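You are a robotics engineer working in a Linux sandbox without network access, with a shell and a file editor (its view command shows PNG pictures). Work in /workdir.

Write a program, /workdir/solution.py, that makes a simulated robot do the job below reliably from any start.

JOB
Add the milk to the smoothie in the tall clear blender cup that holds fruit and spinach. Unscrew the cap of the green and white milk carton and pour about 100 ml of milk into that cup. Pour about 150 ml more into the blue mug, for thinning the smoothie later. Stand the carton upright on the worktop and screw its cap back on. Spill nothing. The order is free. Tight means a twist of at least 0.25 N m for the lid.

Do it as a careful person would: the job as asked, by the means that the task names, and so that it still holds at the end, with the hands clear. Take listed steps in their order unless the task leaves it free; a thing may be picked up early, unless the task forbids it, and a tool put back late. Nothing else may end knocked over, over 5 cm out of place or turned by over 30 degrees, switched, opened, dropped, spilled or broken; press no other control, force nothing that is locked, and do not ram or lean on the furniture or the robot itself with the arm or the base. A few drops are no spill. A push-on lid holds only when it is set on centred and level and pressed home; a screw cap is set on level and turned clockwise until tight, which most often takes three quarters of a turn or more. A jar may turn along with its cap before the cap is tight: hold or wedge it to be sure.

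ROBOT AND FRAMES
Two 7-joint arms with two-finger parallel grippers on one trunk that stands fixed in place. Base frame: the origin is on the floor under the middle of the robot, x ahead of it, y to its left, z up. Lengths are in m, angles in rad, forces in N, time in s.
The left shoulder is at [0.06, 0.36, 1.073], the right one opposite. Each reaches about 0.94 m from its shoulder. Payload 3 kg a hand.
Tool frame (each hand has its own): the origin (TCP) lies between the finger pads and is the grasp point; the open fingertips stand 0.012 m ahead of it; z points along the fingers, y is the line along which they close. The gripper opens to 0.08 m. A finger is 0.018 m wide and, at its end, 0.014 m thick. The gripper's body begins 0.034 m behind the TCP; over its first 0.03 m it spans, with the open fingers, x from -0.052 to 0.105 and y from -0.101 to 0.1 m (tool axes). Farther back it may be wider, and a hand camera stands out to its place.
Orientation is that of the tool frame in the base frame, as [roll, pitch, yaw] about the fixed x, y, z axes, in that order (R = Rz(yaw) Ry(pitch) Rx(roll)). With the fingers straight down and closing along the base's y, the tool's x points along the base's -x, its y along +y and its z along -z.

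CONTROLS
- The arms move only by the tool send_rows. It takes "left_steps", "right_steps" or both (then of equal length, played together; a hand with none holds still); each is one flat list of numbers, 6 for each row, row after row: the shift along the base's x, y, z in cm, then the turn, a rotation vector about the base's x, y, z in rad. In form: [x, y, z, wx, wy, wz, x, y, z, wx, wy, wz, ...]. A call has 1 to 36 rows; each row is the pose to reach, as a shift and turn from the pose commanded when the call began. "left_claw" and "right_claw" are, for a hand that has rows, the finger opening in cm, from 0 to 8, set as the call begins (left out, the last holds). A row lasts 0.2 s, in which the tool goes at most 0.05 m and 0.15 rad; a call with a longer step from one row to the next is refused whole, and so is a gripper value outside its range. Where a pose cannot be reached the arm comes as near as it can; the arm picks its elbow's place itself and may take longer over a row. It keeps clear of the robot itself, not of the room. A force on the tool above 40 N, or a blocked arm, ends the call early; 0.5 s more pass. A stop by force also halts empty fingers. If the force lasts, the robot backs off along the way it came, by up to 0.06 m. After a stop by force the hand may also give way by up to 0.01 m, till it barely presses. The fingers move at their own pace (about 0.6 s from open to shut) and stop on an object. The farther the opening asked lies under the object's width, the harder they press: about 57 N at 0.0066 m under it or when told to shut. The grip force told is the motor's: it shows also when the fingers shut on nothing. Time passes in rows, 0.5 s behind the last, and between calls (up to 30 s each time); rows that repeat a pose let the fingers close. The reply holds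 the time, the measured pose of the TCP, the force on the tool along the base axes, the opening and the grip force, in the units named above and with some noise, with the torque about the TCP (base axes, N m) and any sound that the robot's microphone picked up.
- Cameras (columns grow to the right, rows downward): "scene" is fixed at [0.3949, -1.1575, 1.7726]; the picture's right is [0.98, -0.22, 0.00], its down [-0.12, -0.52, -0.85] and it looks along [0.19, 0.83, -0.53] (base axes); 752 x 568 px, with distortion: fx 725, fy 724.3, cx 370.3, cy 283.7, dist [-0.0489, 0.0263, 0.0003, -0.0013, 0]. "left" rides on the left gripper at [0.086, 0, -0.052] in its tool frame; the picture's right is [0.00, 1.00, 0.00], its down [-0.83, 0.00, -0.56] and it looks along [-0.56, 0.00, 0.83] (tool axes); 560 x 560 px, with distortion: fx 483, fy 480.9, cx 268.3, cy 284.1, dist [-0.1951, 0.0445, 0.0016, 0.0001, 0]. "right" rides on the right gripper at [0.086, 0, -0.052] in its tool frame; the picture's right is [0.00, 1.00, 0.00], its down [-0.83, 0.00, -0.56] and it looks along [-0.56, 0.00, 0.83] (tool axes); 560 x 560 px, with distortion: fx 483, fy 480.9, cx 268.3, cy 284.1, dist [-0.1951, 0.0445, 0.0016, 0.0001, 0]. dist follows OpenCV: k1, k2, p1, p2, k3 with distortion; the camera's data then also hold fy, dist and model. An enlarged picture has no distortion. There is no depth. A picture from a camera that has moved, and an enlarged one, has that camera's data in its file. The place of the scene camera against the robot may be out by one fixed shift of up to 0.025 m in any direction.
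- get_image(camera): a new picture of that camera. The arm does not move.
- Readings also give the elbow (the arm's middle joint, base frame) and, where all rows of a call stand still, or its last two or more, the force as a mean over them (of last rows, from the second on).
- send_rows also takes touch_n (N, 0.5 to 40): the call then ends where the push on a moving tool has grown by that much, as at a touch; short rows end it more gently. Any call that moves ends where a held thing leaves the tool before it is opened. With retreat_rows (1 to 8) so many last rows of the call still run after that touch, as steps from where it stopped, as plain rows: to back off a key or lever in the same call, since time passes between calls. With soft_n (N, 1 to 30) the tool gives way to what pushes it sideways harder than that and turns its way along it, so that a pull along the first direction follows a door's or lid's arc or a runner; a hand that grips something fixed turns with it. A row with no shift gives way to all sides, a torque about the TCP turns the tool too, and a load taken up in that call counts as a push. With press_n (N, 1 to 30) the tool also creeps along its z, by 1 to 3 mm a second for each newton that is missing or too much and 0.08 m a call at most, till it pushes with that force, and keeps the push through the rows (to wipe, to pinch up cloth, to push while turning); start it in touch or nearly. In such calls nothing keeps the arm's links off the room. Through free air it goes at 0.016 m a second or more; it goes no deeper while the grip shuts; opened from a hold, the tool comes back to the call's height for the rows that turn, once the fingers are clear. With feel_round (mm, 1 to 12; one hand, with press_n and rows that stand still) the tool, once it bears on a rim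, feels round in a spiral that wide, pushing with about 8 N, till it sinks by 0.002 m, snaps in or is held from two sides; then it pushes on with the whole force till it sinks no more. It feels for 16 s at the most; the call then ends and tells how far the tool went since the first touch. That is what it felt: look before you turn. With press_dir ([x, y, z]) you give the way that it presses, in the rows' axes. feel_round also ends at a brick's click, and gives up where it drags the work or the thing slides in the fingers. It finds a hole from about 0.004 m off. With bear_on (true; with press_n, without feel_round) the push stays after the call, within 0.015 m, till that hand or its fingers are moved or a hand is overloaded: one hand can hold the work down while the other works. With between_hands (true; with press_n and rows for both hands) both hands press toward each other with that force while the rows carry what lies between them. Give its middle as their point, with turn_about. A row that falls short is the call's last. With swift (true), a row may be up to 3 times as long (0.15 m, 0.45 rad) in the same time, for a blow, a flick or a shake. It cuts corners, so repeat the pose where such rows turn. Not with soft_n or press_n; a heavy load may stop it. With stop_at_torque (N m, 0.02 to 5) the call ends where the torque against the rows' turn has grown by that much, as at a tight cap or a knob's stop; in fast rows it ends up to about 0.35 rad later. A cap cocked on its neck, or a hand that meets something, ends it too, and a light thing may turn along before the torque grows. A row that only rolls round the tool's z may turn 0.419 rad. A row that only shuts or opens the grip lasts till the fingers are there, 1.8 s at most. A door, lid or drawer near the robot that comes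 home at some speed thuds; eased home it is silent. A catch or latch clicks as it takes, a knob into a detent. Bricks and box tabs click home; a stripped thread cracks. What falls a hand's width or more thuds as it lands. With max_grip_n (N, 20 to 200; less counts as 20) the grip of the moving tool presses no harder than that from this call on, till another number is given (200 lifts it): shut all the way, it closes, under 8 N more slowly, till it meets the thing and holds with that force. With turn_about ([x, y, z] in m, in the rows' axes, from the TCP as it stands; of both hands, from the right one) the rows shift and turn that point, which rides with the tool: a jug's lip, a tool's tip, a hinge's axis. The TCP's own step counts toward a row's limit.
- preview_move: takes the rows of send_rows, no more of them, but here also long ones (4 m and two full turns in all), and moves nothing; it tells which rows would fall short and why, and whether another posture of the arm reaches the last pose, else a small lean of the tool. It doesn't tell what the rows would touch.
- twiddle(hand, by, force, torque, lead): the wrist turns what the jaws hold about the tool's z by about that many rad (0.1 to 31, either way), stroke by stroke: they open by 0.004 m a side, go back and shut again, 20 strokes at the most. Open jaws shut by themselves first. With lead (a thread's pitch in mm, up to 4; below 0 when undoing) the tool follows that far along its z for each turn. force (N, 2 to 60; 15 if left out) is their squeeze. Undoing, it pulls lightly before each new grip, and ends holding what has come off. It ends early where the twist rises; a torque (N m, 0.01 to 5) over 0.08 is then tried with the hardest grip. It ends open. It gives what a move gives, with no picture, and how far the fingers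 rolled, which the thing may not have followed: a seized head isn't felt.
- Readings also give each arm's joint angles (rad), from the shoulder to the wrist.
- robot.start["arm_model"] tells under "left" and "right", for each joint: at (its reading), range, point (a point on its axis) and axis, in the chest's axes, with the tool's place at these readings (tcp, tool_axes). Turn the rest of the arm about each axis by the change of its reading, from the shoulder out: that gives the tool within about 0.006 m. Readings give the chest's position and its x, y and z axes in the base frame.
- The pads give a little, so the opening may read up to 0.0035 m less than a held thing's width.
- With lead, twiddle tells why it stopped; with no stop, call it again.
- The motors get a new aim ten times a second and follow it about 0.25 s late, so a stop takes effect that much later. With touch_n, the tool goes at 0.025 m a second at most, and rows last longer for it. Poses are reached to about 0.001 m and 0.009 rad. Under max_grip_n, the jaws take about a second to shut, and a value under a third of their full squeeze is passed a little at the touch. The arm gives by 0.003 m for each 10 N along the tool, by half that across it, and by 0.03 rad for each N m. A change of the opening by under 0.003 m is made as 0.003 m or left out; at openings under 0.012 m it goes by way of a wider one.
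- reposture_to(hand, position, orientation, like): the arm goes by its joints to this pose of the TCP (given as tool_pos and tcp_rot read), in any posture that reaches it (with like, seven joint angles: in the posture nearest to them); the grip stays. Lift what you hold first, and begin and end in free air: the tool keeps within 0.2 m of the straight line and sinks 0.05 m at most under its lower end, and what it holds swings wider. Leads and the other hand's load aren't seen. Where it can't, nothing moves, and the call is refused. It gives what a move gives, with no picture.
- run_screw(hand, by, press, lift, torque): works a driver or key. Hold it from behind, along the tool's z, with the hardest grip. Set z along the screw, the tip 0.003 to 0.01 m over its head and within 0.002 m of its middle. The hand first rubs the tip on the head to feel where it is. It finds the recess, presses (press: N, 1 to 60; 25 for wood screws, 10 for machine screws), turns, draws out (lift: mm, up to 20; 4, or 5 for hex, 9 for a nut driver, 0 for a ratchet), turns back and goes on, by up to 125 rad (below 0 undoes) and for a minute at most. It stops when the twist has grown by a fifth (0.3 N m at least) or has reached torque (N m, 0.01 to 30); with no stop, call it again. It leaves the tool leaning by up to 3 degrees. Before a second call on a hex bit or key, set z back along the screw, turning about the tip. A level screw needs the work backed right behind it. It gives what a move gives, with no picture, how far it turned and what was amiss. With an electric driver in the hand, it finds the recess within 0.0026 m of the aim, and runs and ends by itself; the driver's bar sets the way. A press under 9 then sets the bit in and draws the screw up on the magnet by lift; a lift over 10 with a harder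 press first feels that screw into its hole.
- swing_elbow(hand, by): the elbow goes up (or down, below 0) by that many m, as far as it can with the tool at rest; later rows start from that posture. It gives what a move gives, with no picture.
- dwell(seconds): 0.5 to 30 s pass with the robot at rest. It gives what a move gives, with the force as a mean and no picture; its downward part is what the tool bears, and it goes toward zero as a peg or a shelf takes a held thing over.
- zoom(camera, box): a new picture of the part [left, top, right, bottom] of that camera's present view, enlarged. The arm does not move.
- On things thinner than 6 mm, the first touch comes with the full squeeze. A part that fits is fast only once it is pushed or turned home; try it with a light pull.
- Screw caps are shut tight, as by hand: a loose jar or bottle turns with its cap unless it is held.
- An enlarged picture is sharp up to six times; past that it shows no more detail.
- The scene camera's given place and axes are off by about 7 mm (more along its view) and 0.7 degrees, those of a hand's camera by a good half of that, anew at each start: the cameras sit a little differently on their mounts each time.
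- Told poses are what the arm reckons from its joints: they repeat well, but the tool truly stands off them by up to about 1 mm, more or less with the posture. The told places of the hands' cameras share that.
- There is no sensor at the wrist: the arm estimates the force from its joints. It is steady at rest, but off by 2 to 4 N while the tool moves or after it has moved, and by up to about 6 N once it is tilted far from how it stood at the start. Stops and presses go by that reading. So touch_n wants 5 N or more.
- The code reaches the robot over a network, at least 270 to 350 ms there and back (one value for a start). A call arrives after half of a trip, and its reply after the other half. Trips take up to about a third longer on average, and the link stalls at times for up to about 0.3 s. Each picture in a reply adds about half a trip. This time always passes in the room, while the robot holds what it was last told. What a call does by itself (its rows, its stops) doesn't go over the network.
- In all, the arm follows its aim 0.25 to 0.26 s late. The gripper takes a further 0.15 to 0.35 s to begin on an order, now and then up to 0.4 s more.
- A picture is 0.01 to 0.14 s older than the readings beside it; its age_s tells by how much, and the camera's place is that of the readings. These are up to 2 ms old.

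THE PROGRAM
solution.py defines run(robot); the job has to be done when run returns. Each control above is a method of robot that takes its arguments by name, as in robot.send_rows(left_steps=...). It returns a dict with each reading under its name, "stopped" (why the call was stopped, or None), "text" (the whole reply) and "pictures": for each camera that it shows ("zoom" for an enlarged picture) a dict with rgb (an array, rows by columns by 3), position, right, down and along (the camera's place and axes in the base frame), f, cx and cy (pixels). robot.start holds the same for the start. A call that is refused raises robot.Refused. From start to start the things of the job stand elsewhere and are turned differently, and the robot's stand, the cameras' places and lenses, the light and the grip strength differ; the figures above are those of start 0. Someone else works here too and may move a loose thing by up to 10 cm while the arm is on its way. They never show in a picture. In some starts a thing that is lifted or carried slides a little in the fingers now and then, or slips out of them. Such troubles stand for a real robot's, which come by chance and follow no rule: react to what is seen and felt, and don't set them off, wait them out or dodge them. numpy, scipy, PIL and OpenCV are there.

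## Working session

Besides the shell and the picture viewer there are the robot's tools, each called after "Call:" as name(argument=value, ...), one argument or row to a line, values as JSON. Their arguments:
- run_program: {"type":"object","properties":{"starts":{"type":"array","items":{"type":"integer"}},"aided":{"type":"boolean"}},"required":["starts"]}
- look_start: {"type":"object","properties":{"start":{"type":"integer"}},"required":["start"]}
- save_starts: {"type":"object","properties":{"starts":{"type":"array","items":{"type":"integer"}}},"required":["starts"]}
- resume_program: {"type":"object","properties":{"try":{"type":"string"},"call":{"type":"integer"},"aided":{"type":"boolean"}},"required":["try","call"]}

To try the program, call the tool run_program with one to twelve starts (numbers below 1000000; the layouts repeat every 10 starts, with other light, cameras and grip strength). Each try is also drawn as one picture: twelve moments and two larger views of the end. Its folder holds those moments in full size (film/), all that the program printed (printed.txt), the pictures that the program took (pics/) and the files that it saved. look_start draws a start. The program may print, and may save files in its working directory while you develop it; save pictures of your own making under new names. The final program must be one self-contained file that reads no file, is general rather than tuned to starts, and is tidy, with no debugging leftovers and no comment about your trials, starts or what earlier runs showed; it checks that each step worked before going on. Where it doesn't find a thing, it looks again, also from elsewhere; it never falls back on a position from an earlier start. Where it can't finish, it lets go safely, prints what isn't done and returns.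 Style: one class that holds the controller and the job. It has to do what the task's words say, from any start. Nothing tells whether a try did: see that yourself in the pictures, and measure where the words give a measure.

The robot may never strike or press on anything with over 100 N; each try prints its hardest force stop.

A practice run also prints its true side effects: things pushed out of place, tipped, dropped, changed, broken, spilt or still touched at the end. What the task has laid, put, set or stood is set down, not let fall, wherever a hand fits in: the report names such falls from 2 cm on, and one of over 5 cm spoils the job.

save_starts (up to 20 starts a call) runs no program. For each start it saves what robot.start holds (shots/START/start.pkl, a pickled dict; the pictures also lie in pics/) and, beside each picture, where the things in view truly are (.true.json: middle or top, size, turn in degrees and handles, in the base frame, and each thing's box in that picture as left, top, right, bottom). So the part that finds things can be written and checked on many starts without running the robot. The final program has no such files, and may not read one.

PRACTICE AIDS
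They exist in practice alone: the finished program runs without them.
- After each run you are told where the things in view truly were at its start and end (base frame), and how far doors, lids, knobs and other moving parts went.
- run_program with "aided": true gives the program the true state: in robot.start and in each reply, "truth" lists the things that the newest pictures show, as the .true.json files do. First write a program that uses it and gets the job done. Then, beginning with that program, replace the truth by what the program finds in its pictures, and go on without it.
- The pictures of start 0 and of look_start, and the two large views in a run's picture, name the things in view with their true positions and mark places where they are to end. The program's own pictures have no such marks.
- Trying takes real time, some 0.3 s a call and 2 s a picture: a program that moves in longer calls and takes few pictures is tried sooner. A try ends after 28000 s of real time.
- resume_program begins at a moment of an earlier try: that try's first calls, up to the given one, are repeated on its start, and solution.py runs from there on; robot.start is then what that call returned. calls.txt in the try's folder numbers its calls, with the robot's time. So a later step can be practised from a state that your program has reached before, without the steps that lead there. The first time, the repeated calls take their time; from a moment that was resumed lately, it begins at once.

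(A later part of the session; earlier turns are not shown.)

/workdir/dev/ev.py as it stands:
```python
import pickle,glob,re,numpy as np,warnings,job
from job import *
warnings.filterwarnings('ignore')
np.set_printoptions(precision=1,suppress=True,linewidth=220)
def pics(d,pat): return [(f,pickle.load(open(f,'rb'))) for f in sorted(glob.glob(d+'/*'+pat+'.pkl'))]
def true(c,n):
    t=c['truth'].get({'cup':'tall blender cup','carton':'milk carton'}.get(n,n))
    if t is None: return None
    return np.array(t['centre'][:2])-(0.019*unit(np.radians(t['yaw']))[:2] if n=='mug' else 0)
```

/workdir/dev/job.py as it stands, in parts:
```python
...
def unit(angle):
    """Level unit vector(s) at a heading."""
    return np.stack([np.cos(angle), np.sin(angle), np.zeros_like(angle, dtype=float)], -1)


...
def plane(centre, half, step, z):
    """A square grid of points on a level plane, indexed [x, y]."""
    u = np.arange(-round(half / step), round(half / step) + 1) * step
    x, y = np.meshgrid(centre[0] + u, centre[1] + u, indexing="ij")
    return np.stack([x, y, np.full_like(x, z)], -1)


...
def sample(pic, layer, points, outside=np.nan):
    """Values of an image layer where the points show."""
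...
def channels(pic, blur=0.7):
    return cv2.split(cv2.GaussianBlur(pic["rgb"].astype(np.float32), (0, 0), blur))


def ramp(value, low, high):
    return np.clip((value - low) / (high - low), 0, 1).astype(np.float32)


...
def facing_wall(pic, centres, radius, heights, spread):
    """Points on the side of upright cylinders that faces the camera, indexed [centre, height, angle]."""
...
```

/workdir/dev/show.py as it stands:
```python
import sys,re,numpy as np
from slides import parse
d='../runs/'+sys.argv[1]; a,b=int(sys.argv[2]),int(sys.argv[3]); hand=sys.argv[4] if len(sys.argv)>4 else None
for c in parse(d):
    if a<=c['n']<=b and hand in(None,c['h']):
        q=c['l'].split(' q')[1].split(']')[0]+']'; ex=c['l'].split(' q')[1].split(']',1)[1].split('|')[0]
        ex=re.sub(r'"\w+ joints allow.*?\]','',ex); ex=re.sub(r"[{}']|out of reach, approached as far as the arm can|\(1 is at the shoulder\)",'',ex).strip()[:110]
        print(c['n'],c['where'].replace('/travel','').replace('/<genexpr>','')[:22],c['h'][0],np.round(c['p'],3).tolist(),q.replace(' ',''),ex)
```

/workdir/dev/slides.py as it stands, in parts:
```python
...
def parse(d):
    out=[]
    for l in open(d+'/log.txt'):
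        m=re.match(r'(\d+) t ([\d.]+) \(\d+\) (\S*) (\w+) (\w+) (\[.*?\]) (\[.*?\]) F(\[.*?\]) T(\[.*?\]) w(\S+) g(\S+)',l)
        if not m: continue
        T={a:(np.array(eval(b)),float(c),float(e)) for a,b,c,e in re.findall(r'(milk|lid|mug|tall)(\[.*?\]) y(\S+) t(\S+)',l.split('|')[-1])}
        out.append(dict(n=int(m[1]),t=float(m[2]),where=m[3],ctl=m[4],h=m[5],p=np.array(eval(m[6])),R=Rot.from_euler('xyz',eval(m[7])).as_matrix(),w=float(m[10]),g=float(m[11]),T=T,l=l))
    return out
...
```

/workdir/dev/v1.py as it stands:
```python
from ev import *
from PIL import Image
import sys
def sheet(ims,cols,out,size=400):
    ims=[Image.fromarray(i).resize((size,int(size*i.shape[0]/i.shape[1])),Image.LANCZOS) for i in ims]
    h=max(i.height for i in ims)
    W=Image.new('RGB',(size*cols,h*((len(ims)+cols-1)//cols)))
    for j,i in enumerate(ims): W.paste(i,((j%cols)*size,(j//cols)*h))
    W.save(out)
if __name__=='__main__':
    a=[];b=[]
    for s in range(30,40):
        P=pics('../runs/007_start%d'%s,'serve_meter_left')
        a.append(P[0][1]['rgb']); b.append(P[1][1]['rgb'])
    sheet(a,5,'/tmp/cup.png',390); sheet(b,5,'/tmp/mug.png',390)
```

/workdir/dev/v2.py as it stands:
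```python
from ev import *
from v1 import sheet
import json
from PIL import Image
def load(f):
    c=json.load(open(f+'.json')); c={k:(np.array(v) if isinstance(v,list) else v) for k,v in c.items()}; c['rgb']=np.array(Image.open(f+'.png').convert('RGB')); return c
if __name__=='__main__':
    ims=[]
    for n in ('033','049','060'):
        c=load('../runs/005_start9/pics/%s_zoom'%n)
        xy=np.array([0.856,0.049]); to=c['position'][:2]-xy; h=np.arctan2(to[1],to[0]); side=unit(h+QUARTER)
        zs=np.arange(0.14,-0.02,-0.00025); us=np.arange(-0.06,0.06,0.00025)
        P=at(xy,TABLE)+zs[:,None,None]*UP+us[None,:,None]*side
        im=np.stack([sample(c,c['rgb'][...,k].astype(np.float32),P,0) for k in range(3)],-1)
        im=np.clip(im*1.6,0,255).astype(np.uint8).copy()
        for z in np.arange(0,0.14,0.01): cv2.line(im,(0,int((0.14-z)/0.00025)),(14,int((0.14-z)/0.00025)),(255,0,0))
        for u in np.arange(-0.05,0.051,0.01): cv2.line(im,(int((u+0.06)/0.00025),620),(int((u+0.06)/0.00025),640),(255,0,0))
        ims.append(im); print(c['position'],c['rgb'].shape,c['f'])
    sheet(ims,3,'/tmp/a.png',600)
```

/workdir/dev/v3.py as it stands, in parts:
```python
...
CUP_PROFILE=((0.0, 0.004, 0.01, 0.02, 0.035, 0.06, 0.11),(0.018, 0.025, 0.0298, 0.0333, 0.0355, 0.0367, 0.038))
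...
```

```bash
cd /workdir/dev; python3 - <<'E'
from slides import *
import re
for s in range(30,40):
    L=[c for c in parse('../runs/007_start%d'%s) if c['h']=='left']; o=''
    for a,b in zip(L,L[1:]):
        if b['ctl']=='twiddle':
            q=lambda c: eval(c['l'].split(' q')[1].split(']')[0]+']'); y=lambda c: np.arctan2(-c['R'][1,0],-c['R'][0,0])
            o+=' | yaw %.2f->%.2f q3 %.2f->%.2f q7 %.2f->%.2f dt %.0f'%(y(a),y(b),q(a)[2],q(b)[2],q(a)[6],q(b)[6],b['t']-a['t'])
    print(s,o)
E
cat fake.py; tail -30 ../runs/007_start31/printed.txt | cut -c1-300; python3 show.py 007_start33 66 90
```

```text
30  | yaw 0.00->1.04 q3 -0.27->-0.11 q7 0.60->1.66 dt 32 | yaw 0.00->-2.57 q3 0.30->0.48 q7 0.67->-1.87 dt 42
31  | yaw -0.00->1.05 q3 0.16->0.13 q7 0.64->1.68 dt 33 | yaw 0.00->-1.76 q3 1.10->1.17 q7 0.84->-0.89 dt 27
32  | yaw -0.00->1.05 q3 0.14->0.11 q7 0.63->1.68 dt 33 | yaw -0.00->-1.73 q3 0.26->0.39 q7 0.64->-1.07 dt 28
33  | yaw -0.00->1.04 q3 0.12->0.07 q7 0.76->1.79 dt 34 | yaw 0.00->-1.70 q3 0.30->0.47 q7 0.80->-0.87 dt 27
34  | yaw 0.00->1.05 q3 -0.11->-0.11 q7 0.68->1.73 dt 34 | yaw 0.00->-0.75 q3 0.16->0.25 q7 0.74->0.02 dt 28
35  | yaw 0.00->1.04 q3 0.07->0.08 q7 0.62->1.67 dt 33 | yaw -0.00->-1.00 q3 0.50->0.51 q7 0.69->-0.32 dt 28
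36  | yaw 0.00->1.05 q3 0.06->0.07 q7 0.63->1.68 dt 34 | yaw 0.00->-2.21 q3 0.42->0.54 q7 0.68->-1.52 dt 29
37  | yaw 0.00->1.22 q3 -0.12->-0.09 q7 0.56->1.79 dt 33 | yaw 0.00->-1.72 q3 0.38->0.52 q7 0.65->-1.04 dt 27
38  | yaw 0.00->1.06 q3 0.13->0.10 q7 0.64->1.68 dt 33 | yaw -0.00->-1.54 q3 0.61->0.61 q7 0.70->-0.84 dt 38
39  | yaw 0.00->1.05 q3 0.07->0.09 q7 0.63->1.68 dt 33 | yaw 0.00->-1.58 q3 0.42->0.47 q7 0.68->-0.89 dt 40
# kinematic stand-in: checks rows, reach, and planning for all layouts (no pictures)
import numpy as np,pickle,time,job
from job import *
from kin import Arm
np.set_printoptions(precision=3,suppress=True,linewidth=200)
L={0:((.634,-.488),-69,(.602,.237),173,(.856,-.001)),1:((.691,-.01),-154,(.67,.264),65,(.856,.049)),2:((.634,-.011),57,(.575,.43),18,(.806,.099)),3:((.679,-.092),26,(.59,.08),75,(.806,-.002)),4:((.64,-.408),-39,(.685,-.02),5,(.906,.049)),5:((.56,-.295),-170,(.566,.334),157,(.856,.048)),6:((.522,-.236),-101,(.611,.283),27,(.856,.099)),7:((.73,-.347),21,(.63,.272),-59,(.906,-.001)),8:((.739,-.186),37,(.539,.308),-58,(.856,.049)),9:((.635,-.213),84,(.627,.307),65,(.856,.048))}
class R: start=pickle.load(open('/workdir/shots/0/start.pkl','rb'))
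def setup(l,dm=(0,0),dc=(0,0)):
    c,cy,m,h,k=L[l]; j=MilkJob(R); j.handle=np.radians(h); j.place=dict(carton=np.array(c),mug=np.array(m)-0.019*unit(j.handle)[:2]+dm,cup=np.array(k)+dc); j.edge=k[0]-0.351
    return j
def plan(j):
    t0=time.process_time(); j.choose_spot(np.radians([90,70,50])); out='spot %s %d'%(j.spot,np.degrees(j.spot_yaw))
    j.place['carton']=j.spot; j.carton_yaw=j.spot_yaw; p,a=j.side_pose(j.spot,j.spot_yaw); j.pose=lambda h:(p,a); j.note_grip()
    for n in('cup','mug'):
        yaw,v=j.choose_pour(n); way,tl,po=j.pour_path(n,yaw); lip=[placed(x,j.lip)[2]-RIM[n] for x in po]
        d=v[0]-at(j.place[n],0); sw=np.concatenate([placed(x,j.load) for x in way+po]); pts=placed(v,j.hand_points)
        out+=' | %s yaw %d az %d sR %.3f sL %.3f room %.3f ymax %.2f lip %s lift %.3f'%(n,np.degrees(yaw),np.degrees(np.arctan2(d[1],d[0])),max(j.stretch('right',x) for x in way+po),j.stretch('left',v),cKDTree(sw).query(pts)[0].min(),pts[:,1].max(),np.round(1e3*np.array(lip)[[0,5,8,11,14]]),way[0][0][2]-SIDE_GRIP)
    return out+' %.1fs'%(time.process_time()-t0)
if __name__=='__main__':
    for l in L: print(l,plan(setup(l)))
ended t 232.1 wall 652
66 go/release_from_side/s r [0.545, -0.084, 1.026] [0.58,0.25,-0.44,2.3,1.74,1.58,-2.51] 
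67 release_from_side r [0.546, -0.17, 1.026] [0.46,0.25,-0.52,2.31,1.59,1.71,-2.53] 
68 go_to_lookout l [0.39, 0.251, 1.431] [-0.09,-0.51,0.24,1.61,0.11,1.92,0.18] 
69 travel r [0.545, -0.3, 1.201] [0.36,-0.24,-0.21,1.99,-0.05,1.38,-1.4] 
70 move_watcher l [0.566, 0.031, 1.104] [0.11,0.17,0.5,1.79,-0.08,1.2,0.12] 
71 carry l [0.567, 0.029, 1.083] [0.1,0.18,0.5,1.84,-0.07,1.13,0.1] stopped: stopped in row 3 (left hand): the force on the tool passed its limit at 40 N (the readings are from a
```

```bash
cd /workdir/dev; cat > v6.py <<'E'
from v1 import *
def side_scores(pic,grid):
    r,g,b=channels(pic)
    leaf = ramp((g - r) / (g + 12), -0.14, -0.02)*ramp((g-b)/(g+12),0.05,0.15)
    fruit = ramp((r - b) / (r + 12), 0.4, 0.55)
    def share(layer,rad,hs,sp): return sample(pic,layer,facing_wall(pic,grid,rad,TABLE+np.array(hs),sp),0).mean((-1,-2))
    return share(leaf,0.033,[0.065,0.075,0.085,0.095],np.linspace(-1.2,1.2,7))-share(leaf,0.042,[0.06,0.075,0.09],[-1.6,1.6])-share(leaf,0.03,[0.02,0.04],np.linspace(-1.,1.,5))+share(fruit,0.022,[0.012,0.022],np.linspace(-1.2,1.2,5))
for s in range(30,40):
    d='../runs/007_start%d'%s; o=''
    for f,p in pics(d,'cup_drift_left')[-1:]+pics(d,'meter_left')[:1]:
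        xy=p['place']['cup']; grid=plane(xy,0.14,0.004,TABLE).reshape(-1,3); to=p['position'][:2]-xy; h=np.arctan2(to[1],to[0])
        for fn in(cup_scores,side_scores):
            sc=fn(p,grid); e=grid[sc.argmax()]-at(xy,TABLE); o+=' | %.2f along %3.0f lat %3.0f'%(sc.max(),1e3*e@unit(h),1e3*e@unit(h+QUARTER))
    print(s,'az %.0f'%np.degrees(h),o)
E
python3 v6.py
```

```text
30 az 104  | 0.50 along -20 lat   1 | 1.49 along -30 lat  -5 | 0.38 along -20 lat   1 | 1.43 along -10 lat  -6
31 az 105  | 0.66 along -20 lat   1 | 1.56 along -16 lat   0 | 0.57 along -20 lat   1 | 1.51 along -22 lat  -7
32 az 105  | 0.51 along -20 lat   1 | 1.51 along -16 lat   0 | 0.32 along -20 lat   1 | 1.44 along  -4 lat   1
33 az 106  | 0.60 along   5 lat   3 | 1.55 along   1 lat   4 | 0.38 along -15 lat   4 | 1.42 along -12 lat   3
34 az 104  | 0.62 along -20 lat   1 | 1.54 along  -4 lat   1 | 0.46 along -20 lat   1 | 1.43 along  -4 lat   1
35 az 105  | 0.60 along   0 lat   0 | 1.51 along  -4 lat   1 | 0.44 along -20 lat   1 | 1.45 along  -4 lat   1
36 az 105  | 0.79 along -16 lat   0 | 1.61 along   0 lat   0 | 0.61 along -16 lat   0 | 1.52 along -13 lat  -1
37 az 115  | 0.63 along -20 lat  -4 | 1.55 along  -5 lat  -2 | 0.48 along -16 lat  -6 | 1.41 along  -5 lat  -2
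38 az 104  | 0.51 along -20 lat   1 | 1.48 along -10 lat  -6 | 0.36 along -20 lat   1 | 1.38 along -10 lat  -6
39 az 105  | 0.64 along -20 lat   1 | 1.57 along -16 lat   0 | 0.40 along -20 lat   1 | 1.43 along  -4 lat   1
```

```bash
cd /workdir/dev; cat > v6.py <<'E'
from v1 import *
from v3 import CUP_PROFILE
def side_scores(pic,grid):
    r,g,b=channels(pic)
    fruit = ramp((r - b) / (r + 12), 0.4, 0.55); leaf=ramp((g - r) / (g + 12), -0.14, -0.02)*ramp((g-b)/(g+12),0.05,0.15)
    def share(layer,rad,hs,sp): return sample(pic,layer,facing_wall(pic,grid,rad,TABLE+np.array(hs),sp),0).mean((-1,-2))
    return (share(leaf,0.033,[0.065,0.075,0.085],np.linspace(-1.4,1.4,9))-share(leaf,0.042,[0.06,0.075,0.09],[-1.6,1.6])
      +share(fruit,0.022,[0.006,0.01,0.014],np.linspace(-1.2,1.2,9))-share(fruit,0.03,[-0.004,0,0.003],np.linspace(-.8,.8,9)))
ims=[]
for s in range(30,40):
    d='../runs/007_start%d'%s; o=''
    for f,p in pics(d,'cup_drift_left')[-1:]+pics(d,'meter_left')[:1]:
        xy=p['place']['cup']; grid=plane(xy,0.14,0.003,TABLE).reshape(-1,3); to=p['position'][:2]-xy; h=np.arctan2(to[1],to[0])
        for fn in(side_scores,):
            sc=fn(p,grid); e=grid[sc.argmax()]-at(xy,TABLE); o+=' | %.2f along %3.0f lat %3.0f'%(sc.max(),1e3*e@unit(h),1e3*e@unit(h+QUARTER))
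    print(s,'az %.0f'%np.degrees(h),o,1e3*(xy-true(p,'cup')))
    hs=np.arange(0.1,0.003,-0.0005); W=facing_wall(p,at(xy,0),np.interp(hs,*CUP_PROFILE),TABLE+hs,np.linspace(-1.5,1.5,150))
    ims.append(np.clip(1.5*np.stack([sample(p,p['rgb'][...,k].astype(np.float32),W,0) for k in range(3)],-1),0,255).astype(np.uint8))
sheet(ims,10,'/tmp/a.png',190)
E
python3 v6.py
```

```text
30 az 104  | 1.35 along  -9 lat  -1 | 1.29 along -12 lat   0 [0.8 3.6]
31 az 105  | 1.33 along  -9 lat  -1 | 1.31 along  -9 lat  -1 [2.7 1.8]
32 az 105  | 1.33 along  -9 lat  -1 | 1.27 along  -9 lat  -1 [1.5 2.6]
33 az 106  | 1.44 along -12 lat   3 | 1.36 along -12 lat   3 [4.3 1.1]
34 az 104  | 1.44 along  -9 lat  -1 | 1.38 along  -9 lat  -1 [2.  2.9]
35 az 105  | 1.46 along -13 lat  -3 | 1.47 along -15 lat   1 [0.1 1.1]
36 az 105  | 1.58 along  -7 lat  -1 | 1.53 along  -9 lat  -1 [-0.6  2.1]
37 az 115  | 1.42 along  -9 lat   1 | 1.34 along -12 lat  -4 [2.1 2.1]
38 az 104  | 1.41 along -16 lat  -2 | 1.35 along -15 lat   1 [2.4 1.4]
39 az 105  | 1.42 along  -9 lat  -1 | 1.31 along  -9 lat  -1 [1.4 3.3]
```

View /tmp/a.png

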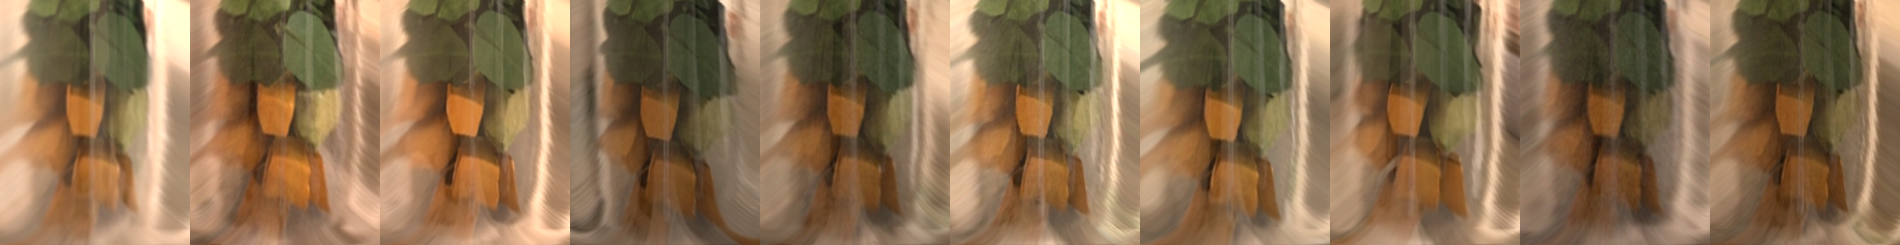

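```bash
cd /workdir/dev; cat > v7.py <<'E'
from v1 import *
from v3 import CUP_PROFILE
ims=[]
for s in (31,33,35,36):
    f,p=pics('../runs/007_start%d'%s,'cup_drift_left')[-1]
    xy=p['place']['cup']; to=p['position'][:2]-xy; h=np.arctan2(to[1],to[0]); side=unit(h+QUARTER)
    zs=np.arange(0.16,-0.02,-0.00025); us=np.arange(-0.06,0.06,0.00025)
    P=at(xy,TABLE)+zs[:,None,None]*UP+us[None,:,None]*side
    im=np.stack([sample(p,p['rgb'][...,k].astype(np.float32),P,0) for k in range(3)],-1); im=np.clip(im*1.5,0,255).astype(np.uint8).copy()
    for z,r in list(zip(*CUP_PROFILE))+[(0.138,0.039)]:
        C=at(xy,TABLE+z)+r*unit(np.linspace(0,6.3,40)); d=C-p['position']; n=unit(h); X=p['position']+d*(((at(xy,0)-p['position'])@n)/(d@n))[:,None]-at(xy,TABLE)
        for x in X: cv2.circle(im,(int((x@side+0.06)/0.00025),int((0.16-x[2])/0.00025)),1,(0,0,255),-1)
    ims.append(im)
sheet(ims,4,'/tmp/a.png',480)
E
python3 v7.py
```

```text
(no output)
```

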